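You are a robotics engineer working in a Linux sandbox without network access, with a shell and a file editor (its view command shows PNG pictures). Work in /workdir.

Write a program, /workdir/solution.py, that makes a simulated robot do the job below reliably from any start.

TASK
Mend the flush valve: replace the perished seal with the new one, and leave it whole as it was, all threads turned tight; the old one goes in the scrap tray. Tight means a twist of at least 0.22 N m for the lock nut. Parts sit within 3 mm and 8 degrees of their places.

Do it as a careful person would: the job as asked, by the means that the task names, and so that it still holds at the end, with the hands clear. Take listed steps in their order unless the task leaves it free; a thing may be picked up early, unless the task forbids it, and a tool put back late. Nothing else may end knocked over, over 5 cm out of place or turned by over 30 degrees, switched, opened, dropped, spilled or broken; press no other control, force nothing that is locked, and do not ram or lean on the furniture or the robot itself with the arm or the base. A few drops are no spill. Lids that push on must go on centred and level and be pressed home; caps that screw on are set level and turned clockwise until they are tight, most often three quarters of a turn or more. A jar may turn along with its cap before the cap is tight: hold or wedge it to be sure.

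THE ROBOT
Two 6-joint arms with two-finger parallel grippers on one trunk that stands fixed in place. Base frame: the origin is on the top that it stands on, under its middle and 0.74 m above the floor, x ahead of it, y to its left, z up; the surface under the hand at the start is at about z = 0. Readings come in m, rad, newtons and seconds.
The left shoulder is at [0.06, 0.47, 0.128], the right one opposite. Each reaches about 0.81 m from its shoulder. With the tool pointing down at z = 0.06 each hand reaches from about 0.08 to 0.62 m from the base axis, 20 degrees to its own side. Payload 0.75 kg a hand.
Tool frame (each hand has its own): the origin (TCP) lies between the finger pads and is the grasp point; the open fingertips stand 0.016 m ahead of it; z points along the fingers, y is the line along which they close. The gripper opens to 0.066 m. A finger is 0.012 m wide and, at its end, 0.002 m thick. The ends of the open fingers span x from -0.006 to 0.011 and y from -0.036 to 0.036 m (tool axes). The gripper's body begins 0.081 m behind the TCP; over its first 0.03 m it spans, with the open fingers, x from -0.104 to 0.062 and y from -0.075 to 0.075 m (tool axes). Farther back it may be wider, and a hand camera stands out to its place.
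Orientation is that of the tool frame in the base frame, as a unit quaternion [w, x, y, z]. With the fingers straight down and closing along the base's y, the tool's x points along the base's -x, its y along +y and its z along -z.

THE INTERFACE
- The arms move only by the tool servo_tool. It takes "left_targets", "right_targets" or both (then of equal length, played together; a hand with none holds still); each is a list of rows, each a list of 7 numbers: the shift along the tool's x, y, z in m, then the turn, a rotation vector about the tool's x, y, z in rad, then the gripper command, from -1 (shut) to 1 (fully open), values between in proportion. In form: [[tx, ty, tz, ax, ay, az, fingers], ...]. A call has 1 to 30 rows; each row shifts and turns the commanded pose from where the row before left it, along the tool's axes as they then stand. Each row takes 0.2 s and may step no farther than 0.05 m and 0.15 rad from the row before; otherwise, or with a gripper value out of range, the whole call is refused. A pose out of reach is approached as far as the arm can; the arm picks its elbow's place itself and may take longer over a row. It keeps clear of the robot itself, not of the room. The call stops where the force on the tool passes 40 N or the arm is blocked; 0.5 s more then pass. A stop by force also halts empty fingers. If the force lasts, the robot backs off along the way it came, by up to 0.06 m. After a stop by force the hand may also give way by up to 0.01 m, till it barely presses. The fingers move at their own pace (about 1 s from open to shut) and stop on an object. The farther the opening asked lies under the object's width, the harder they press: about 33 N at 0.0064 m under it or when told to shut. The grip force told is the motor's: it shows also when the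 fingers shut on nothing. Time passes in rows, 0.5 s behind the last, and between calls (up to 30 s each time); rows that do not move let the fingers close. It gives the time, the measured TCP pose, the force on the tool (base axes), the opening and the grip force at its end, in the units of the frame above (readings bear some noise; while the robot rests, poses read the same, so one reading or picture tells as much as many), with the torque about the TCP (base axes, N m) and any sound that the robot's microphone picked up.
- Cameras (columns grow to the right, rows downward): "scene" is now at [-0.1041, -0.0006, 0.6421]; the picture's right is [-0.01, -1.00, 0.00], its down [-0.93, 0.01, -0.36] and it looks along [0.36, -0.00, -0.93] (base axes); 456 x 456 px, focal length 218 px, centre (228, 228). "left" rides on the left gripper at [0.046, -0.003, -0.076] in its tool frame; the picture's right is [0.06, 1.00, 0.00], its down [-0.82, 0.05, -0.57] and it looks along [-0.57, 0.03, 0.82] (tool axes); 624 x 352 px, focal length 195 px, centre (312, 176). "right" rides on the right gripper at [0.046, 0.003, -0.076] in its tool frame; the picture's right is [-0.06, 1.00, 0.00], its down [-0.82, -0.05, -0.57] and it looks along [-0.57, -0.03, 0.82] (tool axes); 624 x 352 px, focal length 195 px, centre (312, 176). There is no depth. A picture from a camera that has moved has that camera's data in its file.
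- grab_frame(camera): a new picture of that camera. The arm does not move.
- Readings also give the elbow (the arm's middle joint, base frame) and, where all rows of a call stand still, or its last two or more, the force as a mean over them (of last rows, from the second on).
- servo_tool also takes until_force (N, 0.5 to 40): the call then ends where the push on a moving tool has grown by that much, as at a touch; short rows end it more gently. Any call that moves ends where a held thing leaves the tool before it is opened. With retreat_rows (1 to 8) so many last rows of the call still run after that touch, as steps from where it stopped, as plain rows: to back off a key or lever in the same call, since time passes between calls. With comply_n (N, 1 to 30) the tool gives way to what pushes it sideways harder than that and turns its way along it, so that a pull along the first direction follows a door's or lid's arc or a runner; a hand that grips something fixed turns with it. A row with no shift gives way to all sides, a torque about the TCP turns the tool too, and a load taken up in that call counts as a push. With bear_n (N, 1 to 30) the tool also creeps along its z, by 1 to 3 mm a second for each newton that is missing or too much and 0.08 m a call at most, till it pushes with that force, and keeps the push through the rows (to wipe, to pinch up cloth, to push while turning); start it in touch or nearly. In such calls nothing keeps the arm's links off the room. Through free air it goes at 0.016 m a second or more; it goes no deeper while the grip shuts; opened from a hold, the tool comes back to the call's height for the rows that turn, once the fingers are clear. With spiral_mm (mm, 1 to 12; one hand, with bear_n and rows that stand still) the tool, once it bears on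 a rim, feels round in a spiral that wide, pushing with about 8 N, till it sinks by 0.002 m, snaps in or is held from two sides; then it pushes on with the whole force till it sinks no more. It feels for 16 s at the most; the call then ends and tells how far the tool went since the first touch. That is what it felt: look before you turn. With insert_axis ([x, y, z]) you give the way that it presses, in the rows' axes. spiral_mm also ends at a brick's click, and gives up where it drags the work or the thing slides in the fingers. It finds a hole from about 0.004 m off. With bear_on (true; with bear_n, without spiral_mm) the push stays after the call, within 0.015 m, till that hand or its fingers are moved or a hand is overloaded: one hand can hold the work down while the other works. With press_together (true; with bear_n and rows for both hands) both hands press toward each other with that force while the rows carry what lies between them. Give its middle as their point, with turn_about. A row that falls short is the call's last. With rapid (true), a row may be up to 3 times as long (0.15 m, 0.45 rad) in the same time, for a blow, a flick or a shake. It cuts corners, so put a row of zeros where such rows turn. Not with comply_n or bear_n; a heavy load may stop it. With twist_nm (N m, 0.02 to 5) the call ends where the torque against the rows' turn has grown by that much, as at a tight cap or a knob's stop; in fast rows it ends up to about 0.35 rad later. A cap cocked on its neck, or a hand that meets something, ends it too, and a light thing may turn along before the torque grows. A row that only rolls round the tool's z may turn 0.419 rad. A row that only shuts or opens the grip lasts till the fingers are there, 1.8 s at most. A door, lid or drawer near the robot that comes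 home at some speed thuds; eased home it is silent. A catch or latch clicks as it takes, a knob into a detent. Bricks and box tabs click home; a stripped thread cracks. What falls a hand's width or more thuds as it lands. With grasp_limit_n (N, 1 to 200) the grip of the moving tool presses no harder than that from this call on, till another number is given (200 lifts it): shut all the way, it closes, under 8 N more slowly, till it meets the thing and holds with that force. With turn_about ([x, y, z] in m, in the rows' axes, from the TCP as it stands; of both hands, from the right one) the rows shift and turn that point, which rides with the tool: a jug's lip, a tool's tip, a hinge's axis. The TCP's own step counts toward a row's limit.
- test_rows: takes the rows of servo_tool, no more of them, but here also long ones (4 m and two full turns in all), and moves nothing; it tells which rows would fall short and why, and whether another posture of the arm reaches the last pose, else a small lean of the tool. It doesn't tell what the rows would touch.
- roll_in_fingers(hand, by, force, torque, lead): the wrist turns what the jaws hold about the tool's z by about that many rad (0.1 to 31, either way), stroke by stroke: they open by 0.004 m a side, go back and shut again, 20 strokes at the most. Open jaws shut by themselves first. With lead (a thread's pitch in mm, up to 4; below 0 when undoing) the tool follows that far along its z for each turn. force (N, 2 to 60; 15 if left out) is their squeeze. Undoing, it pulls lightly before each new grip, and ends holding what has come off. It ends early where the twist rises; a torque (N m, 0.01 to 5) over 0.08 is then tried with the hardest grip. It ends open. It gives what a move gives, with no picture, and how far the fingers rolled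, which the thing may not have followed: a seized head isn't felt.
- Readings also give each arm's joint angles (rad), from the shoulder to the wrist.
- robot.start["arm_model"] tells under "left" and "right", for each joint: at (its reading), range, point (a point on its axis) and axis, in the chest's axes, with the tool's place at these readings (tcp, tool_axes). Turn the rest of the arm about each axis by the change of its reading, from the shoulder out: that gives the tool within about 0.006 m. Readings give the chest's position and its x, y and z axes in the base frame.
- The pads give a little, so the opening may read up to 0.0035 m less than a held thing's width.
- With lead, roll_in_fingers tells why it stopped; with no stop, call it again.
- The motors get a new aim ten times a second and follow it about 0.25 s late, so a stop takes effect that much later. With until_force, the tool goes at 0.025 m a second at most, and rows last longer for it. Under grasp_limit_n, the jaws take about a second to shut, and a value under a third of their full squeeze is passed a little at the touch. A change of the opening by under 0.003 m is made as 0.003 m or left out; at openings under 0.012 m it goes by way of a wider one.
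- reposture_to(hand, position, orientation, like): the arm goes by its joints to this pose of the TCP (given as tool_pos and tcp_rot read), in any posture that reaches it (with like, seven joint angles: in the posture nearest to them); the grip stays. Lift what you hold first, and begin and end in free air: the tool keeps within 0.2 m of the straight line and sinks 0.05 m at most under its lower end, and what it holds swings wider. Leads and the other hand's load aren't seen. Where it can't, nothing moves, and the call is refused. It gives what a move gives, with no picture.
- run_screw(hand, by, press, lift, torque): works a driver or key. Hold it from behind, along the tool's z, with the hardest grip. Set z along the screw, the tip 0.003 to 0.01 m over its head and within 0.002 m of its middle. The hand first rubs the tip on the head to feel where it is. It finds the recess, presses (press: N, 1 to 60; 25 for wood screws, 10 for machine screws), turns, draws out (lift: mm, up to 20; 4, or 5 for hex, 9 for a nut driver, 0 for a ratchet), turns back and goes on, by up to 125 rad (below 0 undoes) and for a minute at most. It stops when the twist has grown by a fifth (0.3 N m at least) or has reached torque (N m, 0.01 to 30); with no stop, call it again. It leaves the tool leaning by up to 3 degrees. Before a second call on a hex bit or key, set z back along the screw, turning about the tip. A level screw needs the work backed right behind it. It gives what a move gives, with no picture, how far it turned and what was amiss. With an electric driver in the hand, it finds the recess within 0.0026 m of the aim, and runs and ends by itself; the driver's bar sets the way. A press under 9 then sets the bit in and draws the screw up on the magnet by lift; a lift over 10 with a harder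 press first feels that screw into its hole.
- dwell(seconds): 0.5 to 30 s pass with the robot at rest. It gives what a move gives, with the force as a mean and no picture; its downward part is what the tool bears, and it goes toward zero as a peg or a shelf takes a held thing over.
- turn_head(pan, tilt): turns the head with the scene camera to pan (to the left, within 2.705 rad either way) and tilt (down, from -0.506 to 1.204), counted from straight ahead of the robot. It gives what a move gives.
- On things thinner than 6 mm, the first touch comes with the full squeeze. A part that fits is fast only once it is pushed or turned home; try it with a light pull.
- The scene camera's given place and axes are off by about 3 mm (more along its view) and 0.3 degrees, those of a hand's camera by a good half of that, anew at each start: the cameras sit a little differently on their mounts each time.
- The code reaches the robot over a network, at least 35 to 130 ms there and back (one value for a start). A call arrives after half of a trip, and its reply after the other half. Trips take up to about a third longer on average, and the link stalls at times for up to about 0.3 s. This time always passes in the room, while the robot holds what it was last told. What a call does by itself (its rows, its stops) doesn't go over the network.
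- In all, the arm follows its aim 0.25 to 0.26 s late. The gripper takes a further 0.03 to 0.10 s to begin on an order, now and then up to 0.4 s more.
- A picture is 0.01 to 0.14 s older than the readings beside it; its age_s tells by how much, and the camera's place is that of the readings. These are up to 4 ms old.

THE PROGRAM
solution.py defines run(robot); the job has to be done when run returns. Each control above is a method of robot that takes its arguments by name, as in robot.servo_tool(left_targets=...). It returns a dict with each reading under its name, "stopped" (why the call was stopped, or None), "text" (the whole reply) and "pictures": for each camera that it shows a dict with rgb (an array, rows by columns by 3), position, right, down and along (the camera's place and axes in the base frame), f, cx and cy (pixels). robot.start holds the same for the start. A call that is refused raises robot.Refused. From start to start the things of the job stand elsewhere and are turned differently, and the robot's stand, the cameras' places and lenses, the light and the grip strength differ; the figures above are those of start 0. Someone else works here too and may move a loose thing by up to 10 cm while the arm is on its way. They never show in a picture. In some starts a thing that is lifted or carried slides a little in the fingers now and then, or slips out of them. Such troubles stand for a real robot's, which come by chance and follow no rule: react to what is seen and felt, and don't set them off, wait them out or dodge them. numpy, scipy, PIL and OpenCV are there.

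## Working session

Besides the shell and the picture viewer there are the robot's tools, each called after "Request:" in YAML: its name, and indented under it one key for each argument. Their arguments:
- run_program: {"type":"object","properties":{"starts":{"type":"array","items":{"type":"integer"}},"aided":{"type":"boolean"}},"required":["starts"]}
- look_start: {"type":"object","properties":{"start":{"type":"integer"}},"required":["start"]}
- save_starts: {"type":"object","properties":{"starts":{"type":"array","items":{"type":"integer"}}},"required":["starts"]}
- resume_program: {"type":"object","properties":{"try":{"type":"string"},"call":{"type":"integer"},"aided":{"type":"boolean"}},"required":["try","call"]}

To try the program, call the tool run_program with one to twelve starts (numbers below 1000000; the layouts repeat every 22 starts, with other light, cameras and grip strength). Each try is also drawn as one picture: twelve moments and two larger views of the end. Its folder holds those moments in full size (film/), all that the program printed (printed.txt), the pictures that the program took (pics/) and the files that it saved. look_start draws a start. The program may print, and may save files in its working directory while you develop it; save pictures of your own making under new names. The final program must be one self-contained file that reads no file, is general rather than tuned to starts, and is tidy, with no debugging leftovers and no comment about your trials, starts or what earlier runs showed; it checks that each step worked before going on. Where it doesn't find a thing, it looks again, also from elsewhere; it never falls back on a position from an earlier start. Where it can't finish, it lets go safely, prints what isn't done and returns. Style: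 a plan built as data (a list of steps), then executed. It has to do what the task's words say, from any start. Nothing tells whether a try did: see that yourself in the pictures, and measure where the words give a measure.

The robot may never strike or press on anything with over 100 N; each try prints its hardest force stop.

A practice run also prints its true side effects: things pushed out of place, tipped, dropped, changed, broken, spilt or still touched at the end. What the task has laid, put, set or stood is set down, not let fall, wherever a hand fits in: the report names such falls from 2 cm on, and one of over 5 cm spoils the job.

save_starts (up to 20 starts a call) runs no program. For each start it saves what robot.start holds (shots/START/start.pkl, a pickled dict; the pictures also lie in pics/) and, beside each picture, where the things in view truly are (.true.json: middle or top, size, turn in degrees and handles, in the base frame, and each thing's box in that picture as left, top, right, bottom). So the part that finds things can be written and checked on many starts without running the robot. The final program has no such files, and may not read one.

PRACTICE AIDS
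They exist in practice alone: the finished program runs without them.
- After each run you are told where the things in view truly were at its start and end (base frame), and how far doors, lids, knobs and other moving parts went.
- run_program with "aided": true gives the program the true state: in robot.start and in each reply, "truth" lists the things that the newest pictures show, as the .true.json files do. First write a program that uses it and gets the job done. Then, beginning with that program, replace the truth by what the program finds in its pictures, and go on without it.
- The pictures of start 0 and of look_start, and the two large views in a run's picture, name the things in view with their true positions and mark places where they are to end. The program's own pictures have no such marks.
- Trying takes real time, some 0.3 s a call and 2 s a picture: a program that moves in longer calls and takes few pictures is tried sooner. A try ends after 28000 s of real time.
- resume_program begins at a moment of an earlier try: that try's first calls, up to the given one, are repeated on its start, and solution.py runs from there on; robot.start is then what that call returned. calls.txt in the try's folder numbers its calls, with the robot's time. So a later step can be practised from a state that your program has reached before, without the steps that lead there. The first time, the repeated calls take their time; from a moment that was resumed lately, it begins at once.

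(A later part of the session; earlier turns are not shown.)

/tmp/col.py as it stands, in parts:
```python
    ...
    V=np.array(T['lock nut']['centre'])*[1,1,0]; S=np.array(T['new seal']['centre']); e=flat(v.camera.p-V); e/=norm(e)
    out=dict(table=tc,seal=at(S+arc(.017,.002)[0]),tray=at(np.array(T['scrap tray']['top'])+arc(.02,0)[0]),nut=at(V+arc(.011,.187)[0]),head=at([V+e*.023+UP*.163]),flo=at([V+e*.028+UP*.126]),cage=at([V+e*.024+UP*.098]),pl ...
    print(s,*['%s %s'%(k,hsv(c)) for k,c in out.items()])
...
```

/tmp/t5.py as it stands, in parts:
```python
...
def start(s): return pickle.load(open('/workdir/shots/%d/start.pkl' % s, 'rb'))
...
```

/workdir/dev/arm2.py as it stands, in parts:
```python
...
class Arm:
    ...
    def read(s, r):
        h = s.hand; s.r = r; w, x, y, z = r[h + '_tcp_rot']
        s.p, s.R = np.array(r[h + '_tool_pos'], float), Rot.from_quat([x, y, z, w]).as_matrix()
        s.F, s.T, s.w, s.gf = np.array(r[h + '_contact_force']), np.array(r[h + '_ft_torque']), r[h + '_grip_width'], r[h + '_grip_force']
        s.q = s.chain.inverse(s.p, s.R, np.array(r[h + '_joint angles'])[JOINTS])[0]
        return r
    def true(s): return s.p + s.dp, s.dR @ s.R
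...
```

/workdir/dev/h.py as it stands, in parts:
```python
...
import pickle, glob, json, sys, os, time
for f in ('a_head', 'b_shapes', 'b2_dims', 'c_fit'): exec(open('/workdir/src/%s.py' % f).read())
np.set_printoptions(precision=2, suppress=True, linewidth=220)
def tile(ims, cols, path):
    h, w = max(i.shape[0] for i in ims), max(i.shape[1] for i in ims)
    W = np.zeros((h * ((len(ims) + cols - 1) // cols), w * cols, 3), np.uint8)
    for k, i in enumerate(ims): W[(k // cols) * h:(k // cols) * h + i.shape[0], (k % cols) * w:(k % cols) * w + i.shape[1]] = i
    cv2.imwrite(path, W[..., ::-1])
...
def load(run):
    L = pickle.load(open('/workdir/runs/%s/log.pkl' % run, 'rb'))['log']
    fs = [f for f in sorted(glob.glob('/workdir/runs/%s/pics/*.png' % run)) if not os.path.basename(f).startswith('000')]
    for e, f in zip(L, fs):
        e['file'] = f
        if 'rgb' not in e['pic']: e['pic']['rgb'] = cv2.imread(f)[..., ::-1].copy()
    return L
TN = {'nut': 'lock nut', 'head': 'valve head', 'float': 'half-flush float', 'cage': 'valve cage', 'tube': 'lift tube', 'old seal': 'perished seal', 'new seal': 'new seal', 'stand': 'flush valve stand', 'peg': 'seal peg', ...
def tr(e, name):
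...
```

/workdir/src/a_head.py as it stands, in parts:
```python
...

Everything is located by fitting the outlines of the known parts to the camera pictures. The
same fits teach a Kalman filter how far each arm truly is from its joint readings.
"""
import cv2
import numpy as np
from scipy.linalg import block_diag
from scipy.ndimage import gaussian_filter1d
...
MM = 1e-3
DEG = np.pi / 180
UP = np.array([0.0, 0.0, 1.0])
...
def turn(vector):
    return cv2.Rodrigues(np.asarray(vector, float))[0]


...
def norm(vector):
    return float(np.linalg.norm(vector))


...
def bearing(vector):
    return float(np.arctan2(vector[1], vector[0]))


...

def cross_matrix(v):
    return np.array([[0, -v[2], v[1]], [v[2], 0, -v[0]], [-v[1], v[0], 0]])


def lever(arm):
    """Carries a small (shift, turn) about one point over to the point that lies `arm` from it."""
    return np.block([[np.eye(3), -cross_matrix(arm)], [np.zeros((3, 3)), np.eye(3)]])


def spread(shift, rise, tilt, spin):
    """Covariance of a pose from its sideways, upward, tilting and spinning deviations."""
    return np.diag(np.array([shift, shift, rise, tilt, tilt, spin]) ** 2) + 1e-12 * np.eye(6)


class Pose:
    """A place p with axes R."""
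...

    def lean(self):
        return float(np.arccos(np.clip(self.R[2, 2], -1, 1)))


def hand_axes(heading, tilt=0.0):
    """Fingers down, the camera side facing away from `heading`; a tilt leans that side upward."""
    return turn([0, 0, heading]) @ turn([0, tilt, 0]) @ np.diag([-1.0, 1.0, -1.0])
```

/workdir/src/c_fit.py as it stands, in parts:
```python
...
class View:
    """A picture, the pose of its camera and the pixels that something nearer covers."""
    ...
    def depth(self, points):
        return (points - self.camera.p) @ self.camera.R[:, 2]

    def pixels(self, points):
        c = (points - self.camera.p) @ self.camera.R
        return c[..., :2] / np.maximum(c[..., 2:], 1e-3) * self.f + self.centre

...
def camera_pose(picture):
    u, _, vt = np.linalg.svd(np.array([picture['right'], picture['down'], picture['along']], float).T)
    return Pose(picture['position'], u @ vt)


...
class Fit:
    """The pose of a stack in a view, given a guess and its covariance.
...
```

```bash
cd /workdir; sed -i "s|np.array(T\['scrap tray'\]\['top'\])|np.array(T['scrap tray'].get('top',T['scrap tray'].get('centre')))|" /tmp/col.py; python3 /tmp/col.py;  grep -h -o '{"name": "scrap tray[^}]*}' shots/12/pics/*true.json shots/1/pics/*true.json
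```

```text
scene
0 table [106  46 123] seal [ 10 164 216] tray [ 50 128 233] nut [ 34  23 100] head [126 138  83] flo [214 138 111] cage [ 40  11 141] plate [212  62  91]
2 table [112  46 134] seal [ 10 171 222] tray [ 50 142 250] nut [42 19 94] head [172 141  76] flo [208  47 131] cage [ 42  26 166] plate [212  73  77]
4 table [108  42 146] seal [ 10 163 239] tray [ 48 133 255] nut [ 22  20 104] head [136 133  94] flo [212 129 127] cage [214  32 145] plate [214  67 115]
6 table [122  42 151] seal [  8 164 243] tray [ 56 124 255] nut [ 30   5 101] head [134 173  93] flo [212 149 132] cage [ 30   9 167] plate [210  67 126]
8 table [120  45 177] seal [ 10 154 254] tray [ 60 101 255] nut [ 96  26 126] head [154 145 118] flo [210 119 139] cage [ 78   9 209] plate [208  69 104]
10 table [ 90  59 148] seal [ 10 170 240] tray [ 54 127 255] nut [ 38  42 115] head [116 139 103] flo [210 148 114] cage [ 42  31 187] plate [210  23 113]
12 table [ 96  46 166] seal [ 10 182 219] tray [ 54 113 254] nut [ 46  28 144] head [120 125 104] flo [208 125 114] cage [ 42  29 182] plate [200  34 135]
14 table [120  43 125] seal [  8 169 183] tray [ 52 142 213] nut [120  17  75] head [134 161  81] flo [212 144 101] cage [106   6 174] plate [212  76  87]
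16 table [100  41 149] seal [ 10 163 236] tray [ 48 118 252] nut [30 21 98] head [138 148  93] flo [214 122 130] cage [  6  12 190] plate [220  64 115]
18 table [122  42 141] seal [  8 162 223] tray [ 52 133 246] nut [30  5 99] head [190 185  62] flo [206  18 173] cage [ 44  20 192] plate [214  76 101]
20 table [102  49 150] seal [ 10 179 240] tray [ 48 161 254] nut [ 30  28 110] head [136 138  83] flo [202  51 106] cage [ 40  45 163] plate [208  48 100]
22 table [118  42 135] seal [  8 164 229] tray [ 52 130 249] nut [ 90  20 103] head [142 137  93] flo [212 106 106] cage [214  35 132] plate [212  68 105]
24 table [134  48 117] seal [  8 171 182] tray [ 52 147 218] nut [140  21  74] head [132 109 110] flo [214 197  92] cage [214  83 111] plate [214  84  88]
26 table [108  44 146] seal [ 10 156 230] tray [ 54 112 246] nut [ 76  24 118] head [132 111 113] flo [212 126 148] cage [216   8 160] plate [214  54  99]
28 table [104  47 124] seal [  8 169 210] tray [ 48 140 237] nut [52 22 94] head [126  95 124] flo [214 136 103] cage [216  70 102] plate [216  59  87]
30 table [146  57 138] seal [  8 158 229] tray [ 54 128 255] nut [196  20 100] head [188 143  84] flo [208  55 134] cage [156   8 169] plate [214  89  97]
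32 table [112  44 156] seal [ 10 163 234] tray [ 54 115 254] nut [ 60  19 108] head [128 137 110] flo [210 165 111] cage [144   6 201] plate [208  57 117]
34 table [ 92  47 152] seal [ 10 180 217] tray [ 50 149 239] nut [ 50  35 132] head [128 131  82] flo [208 113  68] cage [ 42  42 163] plate [208  41 107]
36 table [140  49 140] seal [ 10 151 203] tray [ 58 108 226] nut [146  16 110] head [164 145  93] flo [208  78 111] cage [150  10 150] plate [210  86  92]
38 table [102  36 141] seal [  8 163 239] tray [ 46 136 255] nut [  0  16 111] head [146 146  94] flo [218  89 109] cage [ 24  25 171] plate [220  64 119]
hand
009_start0 nut table [108  41 182] part [30 24 65] [65.5 62.5 59.5]
009_start0 head table [108  41 170] part [126 132 147] [ 71.5 147.   78.5]
009_start0 float table [110  40 153] part [210 138 188] [ 86.5 138.  188. ]
009_start0 cage table [108  41 181] part [ 56  14 254] [254.  253.  240.5]
009_start0 tube table [108  41 168] part [ 42  35 226] [226.5 217.5 195.5]
009_start0 old seal table [106  40 154] part [42 55 65] [65. 61. 51.]
009_start0 old seal table [108  39 164] part [36 68 86] [86. 77. 63.]
009_start3 nut table [106  36 196] part [46 18 56] [56. 55. 52.]
009_start3 head table [106  38 201] part [126 130 169] [ 83. 169.  92.]
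009_start3 float table [106  38 203] part [208 100 221] [134.5 181.5 221. ]
009_start3 cage table [106  36 191] part [ 42  17 253] [253.  248.5 236.5]
009_start3 tube table [106  38 196] part [ 44  35 227] [227.  219.5 196.5]
009_start3 old seal table [104  35 212] part [ 38  62 116] [116. 106.  88.]
009_start3 old seal table [102  38 202] part [ 40  56 100] [100.  93.  78.]
009_start10 nut table [ 88  53 149] part [34 56 64] [64. 58. 50.]
009_start10 head table [ 86  54 146] part [118 121 135] [ 74. 135.  71.]
009_start10 float table [ 90  56 147] part [208 128 174] [ 87.  133.5 174. ]
009_start10 cage table [ 86  53 158] part [ 36  36 244] [244.  230.5 210.5]
009_start10 tube table [ 88  53 155] part [ 40  47 201] [201. 189. 164.]
009_start10 old seal table [ 86  56 136] part [34 86 74] [74. 63. 49.]
009_start10 old seal table [ 86  55 145] part [ 40  83 108] [108.  96.  73.]
009_start12 nut table [ 96  37 191] part [32 35 81] [81.5 76.  70. ]
009_start12 head table [ 98  37 198] part [122 100 188] [114.  188.5 116. ]
009_start12 float table [100  38 209] part [204 113 235] [131.5 195.5 235.5]
009_start12 cage table [ 98  36 203] part [ 90  38 199] [184.5 199.  169.5]
009_start12 tube table [ 96  38 209] part [ 96  36 213] [195.5 213.  183. ]
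009_start12 old seal table [ 96  37 208] part [ 46  54 103] [103.  98.  81.]
009_start12 old seal table [ 96  37 184] part [ 60  47 108] [108. 108.  88.]
{"name": "scrap tray", "top": [0.188, 0.266, 0.003], "size": [0.118, 0.088], "yaw": 100.0}
{"name": "scrap tray", "centre": [0.188, 0.266, 0.014], "size": [0.13, 0.1, 0.028], "yaw": 100.0, "tilt": 0, "foot_top_z": [0.0, 0.028], "box": [378, 0, 482, 61]}
{"name": "scrap tray", "top": [0.188, 0.266, 0.003], "size": [0.118, 0.088], "yaw": 100.0}
{"name": "scrap tray", "centre": [0.188, 0.266, 0.014], "size": [0.13, 0.1, 0.028], "yaw": 100.0, "tilt": 0, "foot_top_z": [0.0, 0.028], "box": [589, 0, 623, 6]}
{"name": "scrap tray", "top": [0.188, 0.266, 0.003], "size": [0.118, 0.088], "yaw": 100.0}
{"name": "scrap tray", "centre": [0.188, 0.266, 0.014], "size": [0.13, 0.1, 0.028], "yaw": 100.0, "tilt": 0, "foot_top_z": [0.0, 0.028], "box": [152, 213, 196, 244]}
{"name": "scrap tray", "top": [0.088, 0.157, 0.003], "size": [0.118, 0.088], "yaw": -7.0}
{"name": "scrap tray", "top": [0.088, 0.157, 0.003], "size": [0.118, 0.088], "yaw": -7.0}
{"name": "scrap tray", "top": [0.088, 0.157, 0.003], "size": [0.118, 0.088], "yaw": -7.0}
```

```bash
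cd /workdir; timeout 500 python3 /tmp/t5.py; cat /tmp/t1.py
```

```text
005_0 0 dq [  3.39  -0.47   3.73   7.65 -10.14  -7.36] flex [ 0. -0. -0.  0.  0.  0.] rms [0.22 0.5  0.66 4.87 1.64 3.67] mount [ 0.05 -0.01 -0.34  0.94 -0.18 -0.27]
005_0 1 dq [ 3.42  3.36 18.09  7.24 -9.32 -7.33] flex [ 0.   -0.7  -3.85 19.41  7.32  0.11] rms [0.2  0.39 0.64 3.8  1.52 3.68] mount [ 0.06 -0.03 -0.14  0.28 -0.03 -0.19]
005_10 0 dq [ -4.03  -0.37  -1.44  17.55   6.71 -77.08] flex [ 0. -0. -0.  0.  0.  0.] rms [ 0.32  0.6   0.55  5.7   2.75 13.41] mount [ 0.14 -0.07 -0.15  0.19  0.13 -0.33]
005_10 1 dq [ -4.05   2.87  20.23  17.43   6.55 -76.7 ] flex [-0.   -0.64 -5.27  5.54  7.57  0.04] rms [ 0.34  0.51  0.47  4.88  2.6  13.48] mount [ 0.15 -0.11 -0.17 -0.26  0.14 -0.35]
005_12 0 dq [-7.16  0.48  4.76 -0.42 18.18 13.05] flex [-0.  0. -0.  0.  0.  0.] rms [0.35 0.64 0.73 1.58 1.21 2.26] mount [ 0.03  0.09 -0.46  0.06 -0.11 -0.12]
005_12 1 dq [-7.19  1.8  24.92 -0.43 17.98 13.12] flex [ 0.   -0.29 -4.8   3.72  7.64  0.29] rms [0.36 0.59 0.69 1.96 1.26 2.26] mount [ 0.04  0.02 -0.38 -0.26 -0.12 -0.13]
009_0 0 dq [  2.71  -2.54   7.88   7.89 -14.86  -9.3 ] flex [-0. -0. -0.  0.  0.  0.] rms [1.43 1.28 0.92 5.44 5.8  3.19] mount [ 0.01  0.57 -0.9   1.63  0.19  0.07]
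009_0 1 dq [  2.59  -2.81  13.47   8.5  -13.76  -9.09] flex [-0.   -0.06 -1.52  0.58  8.62  0.79] rms [1.43 1.3  0.88 5.58 5.87 3.23] mount [-0.02  0.46 -0.55  0.98 -0.29 -0.17]
009_10 0 dq [ -4.49   2.3    0.82  18.6    2.16 -77.89] flex [ 0. -0.  0.  0.  0.  0.] rms [2.39 1.74 1.06 6.65 8.74 3.15] mount [ 0.15  0.39 -1.26 -0.2  -0.38 -0.75]
009_10 1 dq [ -3.88   2.62   5.83  18.67   3.12 -76.46] flex [ 0.   -0.23 -1.43  1.4  11.95  0.81] rms [2.38 1.77 1.03 6.66 8.75 3.16] mount [ 0.05  0.37 -0.67 -0.57 -0.6  -0.68]
009_12 0 dq [-7.54  2.5   4.06 -0.19 16.53 15.35] flex [ 0.  0. -0.  0.  0.  0.] rms [2.35 1.41 0.78 5.49 8.53 3.55] mount [ 0.06  0.35 -1.09 -0.06  0.45  0.21]
009_12 1 dq [-7.82  0.53 12.83  0.85 17.17 15.67] flex [-0.    0.05 -2.12  4.18 10.15  0.46] rms [2.35 1.46 0.77 5.53 8.46 3.49] mount [ 0.04  0.19 -0.47 -0.13 -0.3  -0.26]
009_3 0 dq [ 19.5    8.05   0.06 -59.82  -6.78 -43.94] flex [-0. -0.  0. -0.  0.  0.] rms [2.08 0.89 1.15 3.36 8.1  2.53] mount [ 0.14  0.33 -1.17  0.05  0.05 -0.36]
009_3 1 dq [ 19.64   7.64   4.92 -59.92  -6.22 -42.95] flex [-0.   -0.05 -1.18 -4.43  5.73  1.8 ] rms [2.07 0.88 1.13 3.5  8.14 2.53] mount [ 0.07  0.33 -0.92 -0.41 -0.24 -0.43]
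exec(open('/workdir/dev/h.py').read())
ORDER = ['nut', 'head', 'float', 'cage', 'tube', 'old seal']
def frames(run):
    L = load(run); on = list(ORDER); out = []
    for e in L:
        tag = e['tag']
        if e['cam'] != 'right': continue
        k = tag.split()[0]; nm = tag.split()[1] if ' ' in tag else ''
        if k == 'lifted': on.remove(nm)
        e['on'] = list(on); e['held'] = nm if k in ('lifted', 'held') else None
        if k in ('fix', 'at', 'above', 'side', 'tilted', 'held', 'lifted'): out.append(e)
    return L, out
def view_of(e):
    tool = Pose(e['p'] + e['dp'], e['dR'] @ e['R']); v = View(e['pic'], tool @ Pose(e['pc'], e['Rc'])); cover_fingers(v, tool, e['w']); return v, tool
GRIP = dict(nut=.018, head=.020, float=.021, cage=.083, tube=.089)
def fit_frame(e, V):
    v, tool = view_of(e); fits = []
    if e['held']:
        fh = Fit(v, [(SHAPES[e['held']], 0)], Pose(tool.p - GRIP[e['held']] * UP), spread(.003, .003, 2 * DEG, 0)) ; fits.append(fh)
        v.cover_part(SHAPES[e['held']], fh.pose)
    stack = [(SHAPES[n], SEATS[n]) for n in ['stand'] + e['on']]
    A = lever(V - tool.p); C = A @ spread(.003, .003, 1.2 * DEG, 1.2 * DEG) @ A.T
    fits.append(Fit(v, stack, Pose(V), C))
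    return v, fits
if __name__ == '__main__':
    L, F = frames('009_start0'); V = np.array([.035, -.15, 0]); ims = []
    t0 = time.time()
    for e in F:
        v, fits = fit_frame(e, V); f = fits[-1]
        print('%-18s' % e['tag'], 'ov %.2f' % f.overall, f.support, 'sd', np.sqrt(np.diag(f.cov)) * 1e3, 'held', fits[0].support, '%.1f' % (fits[0].pose.lean() / DEG))
        ims.append(draw(v, fits, 3, (222, 0, 402, 220), e['tag']))
    print(time.time() - t0, len(F))
    tile([ims[i] for i in (0, 3, 6, 9, 13, 16)], 3, '/tmp/a.png'); tile([ims[i] for i in (20, 23, 27, 30, 33, 36)], 3, '/tmp/b.png')
```

```bash
cd /workdir; cat > /tmp/st.py <<'E'
import pickle,numpy as np
np.set_printoptions(precision=1,suppress=True,linewidth=200)
R=pickle.load(open('/workdir/runs/011_start0/rec.pkl','rb'))['rec']
q0=R[3]['aims'][-1]; prev=None
for r in R:
    if r['tag'] in('stair','D','rest','go','B'):
        print('%-6s'%r['tag'],'aim',(r['aims'][-1]-q0)*1e3,'lag',(r['aims'][-1]-r['qr'])*1e3,'dq',None if prev is None else (r['qr']-prev)*1e3)
    prev=r['qr']
E
python3 /tmp/st.py
```

```text
go     aim [-833.  -260.7   75.9    0.   184.7   15.8] lag [ 3.9 -0.  -0.1  2.   1.5 -8.9] dq None
go     aim [0. 0. 0. 0. 0. 0.] lag [ -0.1   7.6 -21.1   9.9  -0.2 -10.7] dq [ 837.  253.  -55.   -8. -183.  -14.]
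rest   aim [0. 0. 0. 0. 0. 0.] lag [ -0.1   5.6 -19.1   9.9  -0.2  -9.7] dq [ 0.  2. -2.  0.  0. -1.]
rest   aim [0. 0. 0. 0. 0. 0.] lag [ -0.1   5.6 -17.1   9.9  -0.2  -9.7] dq [ 0.  0. -2.  0.  0.  0.]
B      aim [17.   9.9 10.5  9.3  3.5 15. ] lag [-3.1 -0.5 -1.6 14.3 -3.7  0.4] dq [21.  5.  5. 14. 13. 11.]
rest   aim [17.   9.9 10.5  9.3  3.5 15. ] lag [-4.1 -0.5 -1.6 14.3 -3.7  0.4] dq [1. 0. 0. 0. 0. 0.]
B      aim [  6.8   0.  -15.2  -0.4 -10.3 -13.2] lag [-13.3 -10.3 -11.3  13.5  -6.6 -13.9] dq [ -1.   0. -16.  -9. -11. -14.]
B      aim [  0.2  10.3  -7.4   9.7   0.9 -12.6] lag [-10.9  -0.1  -1.4  12.6   0.7  -6.3] dq [-9.  0. -2. 11.  4. -7.]
B      aim [ 16.7  -3.5  -7.4  12.5 -13.5   8.4] lag [  0.6 -13.9  -3.4  12.4  -0.7   4.7] dq [  5.   0.   2.   3. -13.  10.]
B      aim [-11.2  -3.9  -9.7  12.3  -4.   17.1] lag [-10.3 -14.2  -5.7  10.2  -2.2   0.4] dq [-17.   0.   0.   2.  11.  13.]
rest   aim [-11.2  -3.9  -9.7  12.3  -4.   17.1] lag [-10.3 -14.2  -5.7  10.2  -2.2   0.4] dq [0. 0. 0. 0. 0. 0.]
B      aim [ 4.5  7.   0.8 -6.9 -3.8 15.9] lag [-1.6 -3.4  0.7  9.1  0.  -0.8] dq [  7.   0.   4. -18.  -2.   0.]
B      aim [-10.8  17.6   9.3  -5.    5.1  -4.3] lag [-10.9   0.2   4.2  10.9   1.9 -10. ] dq [ -6.   7.   5.   0.   7. -11.]
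B      aim [ -4.3   0.1 -17.4  -0.2  17.   -7.7] lag [ -4.4 -15.2  -8.5  15.7  -0.2  -6.4] dq [  0.  -2. -14.   0.  14.  -7.]
B      aim [  8.9  -2.1 -10.5  14.6 -17.4  -7.1] lag [ -2.2 -15.4  -1.5  14.5  -6.6  -5.8] dq [ 11.  -2.   0.  16. -28.   0.]
rest   aim [  8.9  -2.1 -10.5  14.6 -17.4  -7.1] lag [ -2.2 -15.4  -1.5  14.5  -6.6  -5.8] dq [0. 0. 0. 0. 0. 0.]
B      aim [18.  -8.6 12.6  3.8 11.   4.7] lag [ -0.1 -16.9   5.5  12.8   0.8   1. ] dq [ 7. -5. 16. -9. 21.  5.]
B      aim [ -4.9   9.4 -17.   -1.9  -4.6  -0.8] lag [-12.   -1.  -11.1  12.   -4.8  -4.5] dq [-11.   2. -13.  -5. -10.   0.]
B      aim [-13.4 -10.    2.2  -4.   10.5   3.8] lag [-12.5 -13.4   1.2   9.9   3.3   0.1] dq [-8. -7.  7.  0.  7.  0.]
B      aim [13.   8.4  3.7 -7.6 10.2 -9. ] lag [ -1.1  -4.    2.6  13.3  -2.  -12.6] dq [15.  9.  0. -7.  5.  0.]
rest   aim [13.   8.4  3.7 -7.6 10.2 -9. ] lag [ -1.1  -4.    2.6  13.3  -2.  -12.6] dq [0. 0. 0. 0. 0. 0.]
B      aim [-15.3  16.7   1.4   9.9   1.1   4. ] lag [-14.4  -0.7   0.4  14.8  -6.2   0.3] dq [-15.   5.   0.  16.  -5.   0.]
B      aim [-16.8 -11.3   6.3   2.5 -12.3  16.3] lag [-13.9 -16.6   3.2  12.5  -5.5  -3.4] dq [ -2. -12.   2.  -5. -14.  16.]
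B      aim [-12.4   0.4 -12.8   7.8  -8.1 -13.2] lag [ -9.5  -5.  -12.9  16.8  -1.3 -18.8] dq [  0.   0.  -3.   1.   0. -14.]
stair  aim [3. 3. 3. 3. 3. 3.] lag [-17.1  -7.4  -7.1  18.9  -4.2  -7.7] dq [-8.  0.  0. 15.  7.  0.]
stair  aim [6. 6. 6. 6. 6. 6.] lag [-14.1  -4.4  -4.1  15.9  -4.2  -4.7] dq [0. 0. 0. 6. 3. 0.]
stair  aim [9. 9. 9. 9. 9. 9.] lag [-11.1  -1.4  -1.1  15.9  -5.2  -3.7] dq [0. 0. 0. 3. 4. 2.]
stair  aim [12. 12. 12. 12. 12. 12.] lag [-8.1  1.6 -0.1 16.9 -0.2 -2.7] dq [ 0.  0.  2.  2. -2.  2.]
stair  aim [15. 15. 15. 15. 15. 15.] lag [-5.1  4.6  0.9 14.9 -0.2 -1.7] dq [0. 0. 2. 5. 3. 2.]
stair  aim [18. 18. 18. 18. 18. 18.] lag [-5.1  0.6  2.9 17.9 -3.2  0.3] dq [3. 7. 1. 0. 6. 1.]
stair  aim [21. 21. 21. 21. 21. 21.] lag [-2.1  3.6  1.9 13.9 -3.2  1.3] dq [0. 0. 4. 7. 3. 2.]
stair  aim [24. 24. 24. 24. 24. 24.] lag [-3.1  4.6  2.9 16.9 -2.2  0.3] dq [4. 2. 2. 0. 2. 4.]
stair  aim [21. 21. 21. 21. 21. 21.] lag [-7.1  0.6 -1.1 13.9 -8.2 -3.7] dq [1. 1. 1. 0. 3. 1.]
stair  aim [18. 18. 18. 18. 18. 18.] lag [-10.1  -2.4  -4.1  10.9  -6.2  -6.7] dq [ 0.  0.  0.  0. -5.  0.]
stair  aim [15. 15. 15. 15. 15. 15.] lag [-13.1  -5.4  -6.1   9.9  -9.2  -9.7] dq [ 0.  0. -1. -2.  0.  0.]
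stair  aim [12. 12. 12. 12. 12. 12.] lag [-15.1  -8.4  -7.1   9.9  -9.2  -9.7] dq [-1.  0. -2. -3. -3. -3.]
stair  aim [9. 9. 9. 9. 9. 9.] lag [-12.1 -11.4  -8.1  10.9  -5.2  -8.7] dq [-6.  0. -2. -4. -7. -4.]
stair  aim [6. 6. 6. 6. 6. 6.] lag [-14.1 -14.4  -8.1  10.9  -6.2  -8.7] dq [-1.  0. -3. -3. -2. -3.]
stair  aim [3. 3. 3. 3. 3. 3.] lag [-13.1 -17.4  -5.1  11.9  -7.2  -7.7] dq [-4.  0. -6. -4. -2. -4.]
stair  aim [0. 0. 0. 0. 0. 0.] lag [-16.1 -19.4  -3.1  11.9 -10.2  -9.7] dq [ 0. -1. -5. -3.  0. -1.]
stair  aim [-3. -3. -3. -3. -3. -3.] lag [-16.1 -18.4  -6.1  12.9  -8.2  -8.7] dq [-3. -4.  0. -4. -5. -4.]
stair  aim [-6. -6. -6. -6. -6. -6.] lag [-17.1 -19.4  -2.1  12.9 -11.2 -11.7] dq [-2. -2. -7. -3.  0.  0.]
stair  aim [-9. -9. -9. -9. -9. -9.] lag [-16.1 -19.4  -3.1  13.9 -10.2 -11.7] dq [-4. -3. -2. -4. -4. -3.]
stair  aim [-12. -12. -12. -12. -12. -12.] lag [-18.1 -20.4  -3.1  11.9 -12.2 -10.7] dq [-1. -2. -3. -1. -1. -4.]
stair  aim [-15. -15. -15. -15. -15. -15.] lag [-15.1 -14.4  -4.1  10.9  -6.2  -8.7] dq [-6. -9. -2. -2. -9. -5.]
stair  aim [-18. -18. -18. -18. -18. -18.] lag [-13.1 -17.4  -5.1   9.9  -9.2  -6.7] dq [-5.  0. -2. -2.  0. -5.]
stair  aim [-21. -21. -21. -21. -21. -21.] lag [-11.1 -19.4  -1.1   8.9  -8.2  -5.7] dq [-5. -1. -7. -2. -4. -4.]
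stair  aim [-24. -24. -24. -24. -24. -24.] lag [-14.1 -18.4  -3.1  15.9  -8.2  -8.7] dq [  0.  -4.  -1. -10.  -3.   0.]
stair  aim [-21. -21. -21. -21. -21. -21.] lag [-11.1 -13.4  -0.1  15.9  -5.2  -5.7] dq [ 0. -2.  0.  3.  0.  0.]
stair  aim [-18. -18. -18. -18. -18. -18.] lag [ -8.1 -10.4   2.9  14.9  -2.2  -2.7] dq [0. 0. 0. 4. 0. 0.]
stair  aim [-15. -15. -15. -15. -15. -15.] lag [-7.1 -7.4  5.9 15.9 -8.2  0.3] dq [2. 0. 0. 2. 9. 0.]
stair  aim [-12. -12. -12. -12. -12. -12.] lag [-5.1 -4.4  7.9 13.9 -5.2 -0.7] dq [1. 0. 1. 5. 0. 4.]
stair  aim [-9. -9. -9. -9. -9. -9.] lag [-6.1 -1.4  4.9 14.9 -7.2  0.3] dq [4. 0. 6. 2. 5. 2.]
stair  aim [-6. -6. -6. -6. -6. -6.] lag [-5.1 -0.4  6.9 14.9 -4.2  0.3] dq [2. 2. 1. 3. 0. 3.]
stair  aim [-3. -3. -3. -3. -3. -3.] lag [-2.1  0.6  7.9 15.9 -3.2  3.3] dq [0. 2. 2. 2. 2. 0.]
stair  aim [0. 0. 0. 0. 0. 0.] lag [-6.1  0.6  5.9 13.9 -1.2 -0.7] dq [7. 3. 5. 5. 1. 7.]
go     aim [0. 0. 0. 0. 0. 0.] lag [-6.1 -1.4  5.9 11.9 -3.2 -0.7] dq [0. 2. 0. 2. 2. 0.]
D      aim [  0.    2.2 -35.8   0.   33.6   0. ] lag [-6.1  0.9 -5.9 11.9 -2.7 -0.7] dq [  0.   0. -24.   0.  33.   0.]
D      aim [  0.    5.8 -73.1   0.   67.4   0. ] lag [ -6.1   0.4 -10.2  11.9  -0.9  -0.7] dq [  0.   4. -33.   0.  32.   0.]
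D      aim [   0.    10.4 -111.8    0.   101.4    0. ] lag [-6.1  0.  -6.9 11.9 -1.8 -0.7] dq [  0.   5. -42.   0.  35.   0.]
D      aim [   0.    23.2 -193.6    0.   170.4    0. ] lag [-6.1  2.8 -9.7 12.  -0.8 -0.7] dq [  0.  10. -79.   0.  68.   0.]
D      aim [   0.    41.2 -282.6    0.   241.4    0. ] lag [-7.1  1.9 -8.6 12.  -2.9 -0.7] dq [  1.  19. -90.   0.  73.   0.]
D      aim [   0.    65.4 -380.7    0.   315.3    0. ] lag [-7.1 -1.9 -1.7 14.  -6.  -0.7] dq [   0.   28. -105.   -2.   77.    0.]
D      aim [   0.    41.6 -283.1    0.   241.5    0. ] lag [ -9.1 -22.8  15.9  14.  -11.7  -0.7] dq [  2.  -3.  80.   0. -68.   0.]
D      aim [   0.    23.5 -194.     0.   170.5    0. ] lag [ -9.1 -17.9  10.9  14.   -8.7  -0.7] dq [  0. -23.  94.   0. -74.   0.]
D      aim [   0.    10.6 -112.     0.   101.4    0. ] lag [ -9.1 -16.8  11.   13.9  -9.8  -2.7] dq [  0. -14.  82.   0. -68.   2.]
D      aim [  0.    5.9 -73.3   0.   67.4   0. ] lag [ -9.1 -18.5  10.7  13.9 -10.8  -2.7] dq [  0.  -3.  39.   0. -33.   0.]
D      aim [  0.    2.4 -36.    0.   33.6   0. ] lag [ -9.1 -17.    9.9  13.9  -8.6  -2.7] dq [  0.  -5.  38.   0. -36.   0.]
D      aim [ 0.  0. -0.  0.  0.  0.] lag [ -9.1 -17.3  10.9  13.9  -8.2  -2.7] dq [  0.  -2.  35.   0. -34.   0.]
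D      aim [  0.   -1.3  34.7  -0.  -33.4   0. ] lag [ -9.1 -18.6  12.6  13.9  -8.7  -2.7] dq [  0.   0.  33.   0. -33.   0.]
```

```bash
cd /workdir/src; python3 - <<'E'
import re
s=open('a_head.py').read()
s=s.replace('''import cv2
import numpy as np
''','''from collections import namedtuple

import cv2
import numpy as np
''')
s=s.replace('''def cross_matrix(v):''','''def toward(heading):
    return np.array([np.cos(heading), np.sin(heading), 0.0])


def squared_up(matrix):
    u, _, vt = np.linalg.svd(np.array(matrix, float))
    return u @ vt


def cross_matrix(v):''')
s=s.replace('''def spread(''','''def carried(cov, arm):
    return lever(arm) @ cov @ lever(arm).T


def spread(''')
s=s.replace('''    def lean(self):
        return float(np.arccos(np.clip(self.R[2, 2], -1, 1)))
''','''    def lean(self):
        return float(np.arccos(np.clip(self.R[2, 2], -1, 1)))

    def yaw(self):
        return bearing(self.R[:, 0])


def upright(place, yaw=0.0):
    return Pose(place, turn(yaw * UP))
''')
open('a_head.py','w').write(s)
s=open('c_fit.py').read()
s=s.replace('''    u, _, vt = np.linalg.svd(np.array([picture['right'], picture['down'], picture['along']], float).T)
    return Pose(picture['position'], u @ vt)''','''    return Pose(picture['position'], squared_up([picture['right'], picture['down'], picture['along']]).T)''')
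open('c_fit.py','w').write(s)
E
cat > b_shapes.py <<'E'


# ---------------------------------------------------------------- the things of the job

class Shape:
    """An outline in mm above a thing's foot: drums (r, low, high), rims (r, height), lines and studs."""

    def __init__(self, drums=(), rims=(), lines=(), studs=(), play=0.0, pace=4.0):
        self.drums = np.array(drums, float).reshape(-1, 3) * MM
        self.rims = np.array(rims, float).reshape(-1, 2) * MM
        self.lines = np.array(lines, float).reshape(-1, 2, 3) * MM
        self.studs = np.array(studs, float).reshape(-1, 4) * MM
        self.play, self.pace = play * MM, pace * MM

    def edges(self, eye):
        """The outline from `eye`, as a list of (points, tangents)."""
        found = [stroke(a, b, self.pace) for a, b in self.lines] + [arc(r, z) for r, z in self.rims]
        found += [(arc(r, z)[0] + (x, y, 0), arc(r, z)[1]) for x, y, r, z in self.studs]
        facing, distance = bearing(eye), norm(eye[:2])
        for r, low, high in self.drums:
            half = np.arccos(r / max(distance, r))
            found.append(arc(r, high, facing + half, facing + 2 * np.pi - half))
            found.append(arc(r, low, facing - half, facing + half))
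            for side in (facing - half, facing + half) if half else ():
                found.append(stroke(r * toward(side) + low * UP, r * toward(side) + high * UP, self.pace))
        return found


def arc(r, z, first=0.0, last=2 * np.pi):
    count = int((last - first) * (4 + 250 * r))
    a = first + (last - first) * (np.arange(count) + 0.5) / max(count, 1)
    return np.c_[r * np.cos(a), r * np.sin(a), z + 0 * a], np.c_[-np.sin(a), np.cos(a), 0 * a]


def stroke(a, b, pace):
    along = np.linspace(0, 1, int(norm(b - a) / pace) + 2)[1:-1, None]
    return a + along * (b - a), np.tile((b - a) / norm(b - a), (len(along), 1))


def rectangle(x, y, z, cut):
    return ([[(s * x, cut - y, z), (s * x, y - cut, z)] for s in (-1, 1)]
            + [[(cut - x, s * y, z), (x - cut, s * y, z)] for s in (-1, 1)])


E
cat > b2_dims.py <<'E'
SHAPES = {
    'stand': Shape([(40, 13.8, 31.5), (6, 56, 166.2), (3.8, 168, 187)], [(3.15, 188)], rectangle(60.1, 74.4, 13.2, 5),
                   [(x, y, 3.3, 15.6) for x in (-40.4, 40.4) for y in (-50.6, 50.6)]),
    'tray': Shape(lines=rectangle(65, 50, 27.5, 14)),
    'old seal': Shape([(28.8, 0.5, 4)], [(6.4, 4.6)], play=0.5),
    'new seal': Shape([(28.8, 0.5, 4)], [(6.4, 4.6)], play=0.5),
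    'tube': Shape([(27.4, 0, 2.5), (13.7, 1, 98.8)], [(6.8, 99.8)], play=0.5),
    'cage': Shape([(35.9, 1.5, 47.3), (24, 44, 79)], [(14.5, 79.8)], play=0.6),
    'float': Shape([(28, 1.9, 22.1)], [(14.55, 22.2)], play=0.8),
    'head': Shape([(23, 0, 18.9)], [(5.4, 20)], play=0.7),
    'nut': Shape([(16.1, 0.9, 13.4)], [(4.6, 14)], play=0.1),
}

# Hue and its tolerance in degrees, range of saturation, range of brightness beside the table's.
COLOURS = {
    'table': (110, 42, 0.06, 0.31, 0.25, 1.5),
    'stand': (212, 25, 0.14, 0.80, 0.30, 1.05),
    'tray': (52, 14, 0.28, 1.00, 0.90, 9.0),
    'old seal': (38, 28, 0.10, 0.45, 0.25, 0.85),
    'new seal': (9, 14, 0.40, 1.00, 0.60, 9.0),
    'tube': (40, 30, 0.04, 0.25, 0.90, 9.0),
    'cage': (0, 180, 0.00, 0.13, 0.95, 9.0),
    'float': (210, 18, 0.33, 1.00, 0.50, 9.0),
    'head': (130, 22, 0.33, 1.00, 0.45, 9.0),
    'nut': (0, 180, 0.00, 0.14, 0.10, 0.85),
}

# The width under the fingers, the height, how far above the foot the TCP takes it, the height of
# the foot when the part is home, and the heights of the foot where its bore can catch on the way.
Part = namedtuple('Part', 'width height grip seat gates')
PARTS = {
    'old seal': Part(0.058, 0.0045, 0.0150, 0.0563, (0.188,)),
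    'new seal': Part(0.058, 0.0045, 0.0150, 0.0563, (0.188,)),
    'tube': Part(0.027, 0.100, 0.089, 0.0608, (0.188,)),
    'cage': Part(0.048, 0.080, 0.083, 0.034, (0.114,)),
    'float': Part(0.056, 0.024, 0.021, 0.114, (0.161,)),
    'head': Part(0.046, 0.020, 0.020, 0.153, (0.188,)),
    'nut': Part(0.032, 0.014, 0.018, 0.173, (0.188,)),
}
ROD_TOP = 0.188
PITCH = 0.00125
PEG_SHOULDER = 0.0243
TRAY_FLOOR = 0.003
E
cat > d_find.py <<'E'


# ---------------------------------------------------------------- finding things by their colour

CELL = 0.004
CELLS = np.stack(np.meshgrid(np.arange(-0.05, 0.62, CELL), np.arange(-0.70, 0.70, CELL), 0.0, indexing='ij'), -1)[:, :, 0]


def coloured(view, name):
    """The pixels that have this thing's colour, with the white balance taken from the table."""
    rgb = view.rgb.astype(np.float32) / 255
    hue, saturation, value = cv2.split(cv2.cvtColor(rgb, cv2.COLOR_RGB2HSV))
    table = (abs(hue - 118) < 45) & (abs(saturation - 0.2) < 0.1) & (value > 0.25) & (view.covered == 0)
    scale = (0.87, 1.0, 0.835) / np.median(rgb[table], axis=0) if table.sum() > 500 else np.full(3, 1.6)
    hue, saturation, value = cv2.split(cv2.cvtColor((rgb * scale).astype(np.float32), cv2.COLOR_RGB2HSV))
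    middle, tolerance, pale, deep, dark, bright = COLOURS[name]
    return ((abs((hue - middle + 180) % 360 - 180) <= tolerance) & (saturation >= pale) & (saturation <= deep)
            & (value >= dark) & (value <= bright) & (view.covered == 0))


def chart(view, name, height):
    """For each cell of the table, whether the view shows this thing's colour at that height over it."""
    points = CELLS + height * UP
    uv = view.pixels(points).astype(np.float32)
    seen = cv2.remap(coloured(view, name).astype(np.float32), uv[..., 0], uv[..., 1], cv2.INTER_LINEAR)
    return seen * (view.depth(points) > 0.02)


def patches(view, name, radius, height):
    """The likeliest places on the table of a patch of this thing's colour and size."""
    reach = int(1.6 * radius / CELL) + 1
    distance = np.hypot(*np.mgrid[-reach:reach + 1, -reach:reach + 1]) * CELL
    disc, ring = distance <= radius, (distance > 1.15 * radius) & (distance <= 1.6 * radius)
    score = cv2.filter2D(chart(view, name, height), -1, disc / disc.sum() - 0.7 * ring / ring.sum(),
                         borderType=cv2.BORDER_CONSTANT)
    places = []
    while score.max() > 0.2 and len(places) < 4:
        places.append(CELLS[np.unravel_index(score.argmax(), score.shape)])
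        score[np.linalg.norm(CELLS - places[-1], axis=2) < 1.6 * radius] = 0
    return places


def elbow_room(view):
    """For each cell, how far it is from anything that isn't bare table."""
    bare = cv2.medianBlur((chart(view, 'table', 0.0) > 0.4).astype(np.uint8), 3)
    return cv2.distanceTransform(bare, cv2.DIST_L2, 5) * CELL
E
cat > e_belief.py <<'E'


# ---------------------------------------------------------------- what is believed

class Belief:
    """One Kalman filter over named blocks of six small errors: those of the arms and of the things."""

    def __init__(self):
        self.blocks, self.mean, self.cov = {}, np.zeros(0), np.zeros((0, 0))

    def __getitem__(self, name):
        return self.mean[self.blocks[name]]

    def reset(self, name, cov, mean=0.0):
        if name not in self.blocks:
            self.blocks[name] = slice(len(self.mean), len(self.mean) + 6)
            self.mean, self.cov = np.pad(self.mean, (0, 6)), np.pad(self.cov, (0, 6))
        self.loosen(name, cov, keep=0.0)
        self.mean[self.blocks[name]] = mean

    def loosen(self, name, cov, keep=1.0):
        block = self.blocks[name]
        self.mean[block] *= keep
        self.cov[block] *= keep
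        self.cov[:, block] *= keep
        self.cov[block, block] += cov

    def stacked(self, slopes):
        matrix = np.zeros((6, len(self.mean)))
        for name, slope in slopes.items():
            matrix[:, self.blocks[name]] = slope
        return matrix

    def doubt(self, slopes):
        """The covariance of a pose that depends on the blocks with these slopes."""
        matrix = self.stacked(slopes)
        return matrix @ self.cov @ matrix.T

    def learn(self, slopes, prior, fit):
        gain = self.cov @ self.stacked(slopes).T @ np.linalg.inv(prior)
        self.mean += gain @ fit.delta
        self.cov += gain @ (fit.cov - prior) @ gain.T
        self.cov = (self.cov + self.cov.T) / 2
E
cd ..; cat > /tmp/tf.py <<'E'
import pickle, glob, json, sys, os, time
for f in ('a_head', 'b_shapes', 'b2_dims', 'c_fit','d_find'): exec(open('/workdir/src/%s.py' % f).read())
np.set_printoptions(precision=1, suppress=True, linewidth=220)
ims=[]
ON=['old seal','tube','cage','float','head','nut']
for s in range(40):
    st=pickle.load(open('/workdir/shots/%d/start.pkl'%s,'rb')); p=st['pictures']['scene']; v=View(p,camera_pose(p))
    T={t['name']:t for t in json.load(open('/workdir/shots/%d/pics/000_scene.true.json'%s))['things']}
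    out=[]
    for name,tn,r,h,z in (('stand','lock nut',.065,.014,0),('new seal','new seal',.029,.025,.0243),('tray','scrap tray',.055,.015,0)):
        P=patches(v,name,r,h); t=T[tn]; c=np.array(t.get('centre',t.get('top')))
        stack=[(SHAPES[name],0)]+([(SHAPES[n],PARTS[n].seat) for n in ON] if name=='stand' else [])
        res=[]
        for pl in P:
            fits=[Fit(v,stack,upright(pl+z*UP,y),spread(.010,.003,.005,12*DEG)) for y in (np.arange(-90,90,22.5)*DEG if name!='new seal' else [0])]
            f=max(fits,key=lambda f:f.overall); res.append((f.overall,f,pl))
        res.sort(key=lambda x:-x[0]); f=res[0][1]
        out.append('%s %s e0%s e%s y%.0f/%.0f'%(name,np.array([r[0]*100 for r in res]).round(),(res[0][2]-c)[:2]*1e3,(f.pose.p-c)[:2]*1e3,f.pose.yaw()/DEG,t['yaw']))
    print(s,*out,sep=' | ')
    if s<24: 
        room=elbow_room(v); ims.append(np.dstack([np.clip(room/.1*255,0,255).astype(np.uint8)[::-1,::-1]]*3))
W=np.vstack([np.hstack(ims[i:i+4]) for i in range(0,24,4)]); cv2.imwrite('/tmp/m1.png',W)
E
python3 /tmp/tf.py
```

```text
0 | stand [97.] e0[-25. -14.] e[ 0.7 -0.4] y-0/90 | new seal [100.] e0[0. 2.] e[-0.2  0.9] y-0/61 | tray [100.] e0[ 1. -3.] e[-3.4  1.3] y-106/74
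1 | stand [99.] e0[-29. -14.] e[-4.6  2.4] y-0/90 | new seal [99.] e0[-4.  4.] e[-4.2  4.1] y-0/104 | tray [100.] e0[-6.  7.] e[-5.2  4.5] y-7/-7
2 | stand [98.] e0[-25. -22.] e[ 0.3 -7.7] y-0/90 | new seal [100.] e0[-2. -7.] e[-0.7 -5.9] y0/104 | tray [100.] e0[ 0. -3.] e[-2.2 -6.9] y-81/99
3 | stand [98.] e0[-15. -22.] e[ 2.3 -2.2] y-0/90 | new seal [100.] e0[-1. -2.] e[-1.3 -1.3] y0/53 | tray [100.] e0[3. 3.] e[-3.  -1.4] y-99/81
4 | stand [98.] e0[-21. -14.] e[2.4 0.2] y-0/90 | new seal [100.] e0[2. 1.] e[1.2 0.9] y-0/75 | tray [100.] e0[3. 4.] e[0.2 2.1] y-109/71
5 | stand [98.] e0[-17. -14.] e[ 6.5 -5.6] y0/90 | new seal [100.] e0[ 3. -6.] e[ 3.4 -5.1] y0/121 | tray [100.] e0[ 6. -3.] e[ 1.6 -5.7] y-98/81
6 | stand [99.] e0[-29. -10.] e[ 1.3 -0.6] y0/90 | new seal [100.] e0[ 0. -1.] e[-0.4  1. ] y-0/91 | tray [100.] e0[ 1. -1.] e[-2.7  0.8] y-89/91
7 | stand [96.] e0[-29. -14.] e[-2.  -2.5] y-0/90 | new seal [100.] e0[-6.  0.] e[-4.3 -0.7] y-0/80 | tray [100.] e0[ 0. -4.] e[-6.  -2.5] y82/82
8 | stand [97.] e0[-29. -18.] e[-2.1 -2.9] y0/90 | new seal [99.] e0[-3. -2.] e[-3.  -1.5] y0/111 | tray [100.] e0[0. 0.] e[-5.8 -1.8] y-98/82
9 | stand [98.] e0[-29. -14.] e[-2.8  0.6] y0/90 | new seal [98.] e0[-7.  1.] e[-3.4  1.7] y0/68 | tray [100.] e0[2. 4.] e[-6.5  2. ] y-86/94
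10 | stand [98.] e0[ -9. -14.] e[5.8 2.3] y0/90 | new seal [98.] e0[-1.  5.] e[-2.8  4.2] y0/77 | tray [100.] e0[1. 0.] e[-1.9  1.9] y-93/87
11 | stand [98.] e0[-21. -14.] e[ 5.6 -4. ] y0/90 | new seal [100.] e0[-1.  0.] e[ 0.5 -2.3] y0/116 | tray [100.] e0[ 4. -6.] e[-0.6 -5.7] y-79/100
12 | stand [98.] e0[ -5. -24.] e[3.6 0.5] y0/90 | new seal [100.] e0[-3.  1.] e[-1.5  0.7] y-0/126 | tray [100.] e0[ 2. -2.] e[-3.3 -4.4] y-80/100
13 | stand [98.] e0[-13. -22.] e[ 1.7 -3. ] y0/90 | new seal [100.] e0[ 0. -3.] e[-0.9 -1.4] y-0/86 | tray [100.] e0[-4. -5.] e[-4.1 -2.5] y-95/85
14 | stand [97.] e0[-13.   2.] e[ 1.8 -1.9] y-0/90 | new seal [100.] e0[-2. -3.] e[-1.4 -0.8] y0/98 | tray [100.] e0[-2. -4.] e[-3.1 -2.5] y-87/93
15 | stand [96.] e0[-25. -14.] e[2.7 0.9] y0/90 | new seal [100.] e0[1. 2.] e[2.3 2.2] y-0/78 | tray [100.] e0[6. 6.] e[-0.1  2.9] y-92/88
16 | stand [97.] e0[-13.   2.] e[ 2.2 -2.4] y-0/90 | new seal [99.] e0[-1. -2.] e[-1.9 -0.5] y-0/89 | tray [100.] e0[ 3. -7.] e[-3.6 -3.5] y-86/94
17 | stand [98.] e0[ -9. -14.] e[ 1.9 -1.5] y-0/90 | new seal [99.] e0[-2.  1.] e[0.1 0.6] y0/112 | tray [100.  28.] e0[  3. -11.] e[-1.9 -1.2] y-100/80
18 | stand [99.] e0[-21. -18.] e[ 4.3 -3.3] y-0/90 | new seal [100.] e0[ 5. -3.] e[ 5.8 -2.3] y-0/91 | tray [100.] e0[ 3. -2.] e[2.  1.1] y-102/78
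19 | stand [99.] e0[ -5. -18.] e[ 6.7 -1. ] y-0/90 | new seal [100.] e0[ 3. -1.] e[3.9 0.4] y-0/128 | tray [100.] e0[7. 6.] e[ 2.  -0.4] y-88/93
20 | stand [97.] e0[  3. -12.] e[ 4.6 -2. ] y0/90 | new seal [99.] e0[ 0. -1.] e[ 1.7 -0.4] y-0/122 | tray [100.] e0[3. 5.] e[-2.3 -5. ] y-87/92
21 | stand [97.] e0[ -5. -34.] e[ 3.8 -2.5] y-0/90 | new seal [100.] e0[ 3. -1.] e[ 4.3 -0.5] y0/108 | tray [98.] e0[5. 6.] e[ 2.5 -7.3] y-100/80
22 | stand [95.] e0[-29. -14.] e[-1.1 -1.8] y0/90 | new seal [100.] e0[-4.  2.] e[-2.1 -0.2] y-0/61 | tray [100.] e0[ 1. -3.] e[-17.4   3.7] y74/74
23 | stand [98.] e0[-21. -10.] e[5.6 2. ] y0/90 | new seal [100.] e0[4. 4.] e[2.4 3.3] y-0/104 | tray [100.] e0[-2.  7.] e[0.8 2.8] y-7/-7
24 | stand [95.] e0[-25.  -2.] e[-0.7  2.2] y-0/90 | new seal [100.] e0[-2.  5.] e[-1.4  4.4] y0/104 | tray [100.] e0[4. 1.] e[-4.4  3.1] y-81/99
25 | stand [98.] e0[-23. -10.] e[-4.4  0.6] y-0/90 | new seal [100.] e0[-5. -2.] e[-6.   0.1] y0/53 | tray [100.] e0[-5. -5.] e[-6.3 -0.3] y-99/81
26 | stand [97.] e0[-25. -22.] e[-3.2 -2.9] y0/90 | new seal [100.] e0[-6. -3.] e[-4.1 -2.8] y0/75 | tray [99.] e0[-1. -8.] e[-6.2 -3.9] y-109/72
27 | stand [98.] e0[-21.  -6.] e[ 6.1 -5.4] y-0/90 | new seal [96.] e0[ 3. -2.] e[ 4.6 -3.6] y-0/121 | tray [100.  41.] e0[  6. -15.] e[ 1.2 -7.3] y-98/81
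28 | stand [97.] e0[-29. -10.] e[-1.2  1.6] y1/90 | new seal [100.] e0[-4.  3.] e[-4.5  2.4] y0/91 | tray [100.] e0[ 1. -1.] e[-7.   1.5] y-89/91
29 | stand [98.] e0[-29. -10.] e[-2.3  2.4] y0/90 | new seal [100.] e0[-2.  4.] e[-1.7  4.1] y-0/80 | tray [100.] e0[0. 8.] e[-2.2  2.4] y-98/82
30 | stand [97.] e0[-29. -18.] e[ 2.3 -5.6] y-0/90 | new seal [100.] e0[ 1. -6.] e[ 1.3 -4.5] y-0/111 | tray [100.  42.] e0[  4. -12.] e[-0.2 -4.2] y-98/82
31 | stand [98.] e0[-25. -10.] e[2.6 2.5] y-0/90 | new seal [100.] e0[1. 5.] e[2.6 3.2] y-0/68 | tray [100.] e0[ 6. 12.] e[-0.1  3.4] y-86/94
32 | stand [99.] e0[-13. -30.] e[ 2.9 -1. ] y-0/90 | new seal [98.] e0[-1.  1.] e[0.3 0.3] y0/77 | tray [100.] e0[1. 4.] e[-1.3  0.8] y-93/87
33 | stand [98.] e0[-21. -14.] e[1.9 1.2] y-0/90 | new seal [100.] e0[-1.  4.] e[1.6 3.3] y0/116 | tray [100.] e0[8. 2.] e[-0.3  2.6] y-80/100
34 | stand [99.] e0[  3. -24.] e[ 7.1 -1.2] y-0/90 | new seal [100.] e0[1. 1.] e[ 0.8 -0.2] y0/126 | tray [100.] e0[6. 2.] e[-0.1 -1.9] y-79/100
35 | stand [99.] e0[-17. -18.] e[-1.8 -3.4] y0/90 | new seal [100.] e0[-8.  1.] e[-5.2 -1. ] y0/86 | tray [100.] e0[-4. -5.] e[-8.  -2.4] y-95/85
36 | stand [99.] e0[-21. -22.] e[ 0.6 -4.9] y-0/90 | new seal [96.] e0[-2. -3.] e[-0.7 -3.7] y0/98 | tray [100.] e0[2. 0.] e[-2. -4.] y-87/93
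37 | stand [96.] e0[-21. -14.] e[7.1 0.4] y-0/90 | new seal [100.] e0[5. 2.] e[5.3 2.4] y-0/78 | tray [100.] e0[6. 5.] e[2.7 0.9] y-92/88
38 | stand [98.] e0[-21. -14.] e[ 6.1 -1.4] y0/90 | new seal [100.] e0[3. 2.] e[2.8 0.2] y0/89 | tray [100.  49.] e0[ 7. -7.] e[ 1.4 -2. ] y-87/94
39 | stand [98.] e0[ -9. -22.] e[1.3 2.3] y0/90 | new seal [100.] e0[-2.  5.] e[-2.2  3.5] y-0/112 | tray [100.] e0[-1.  1.] e[-3.6  2.4] y-100/80
```

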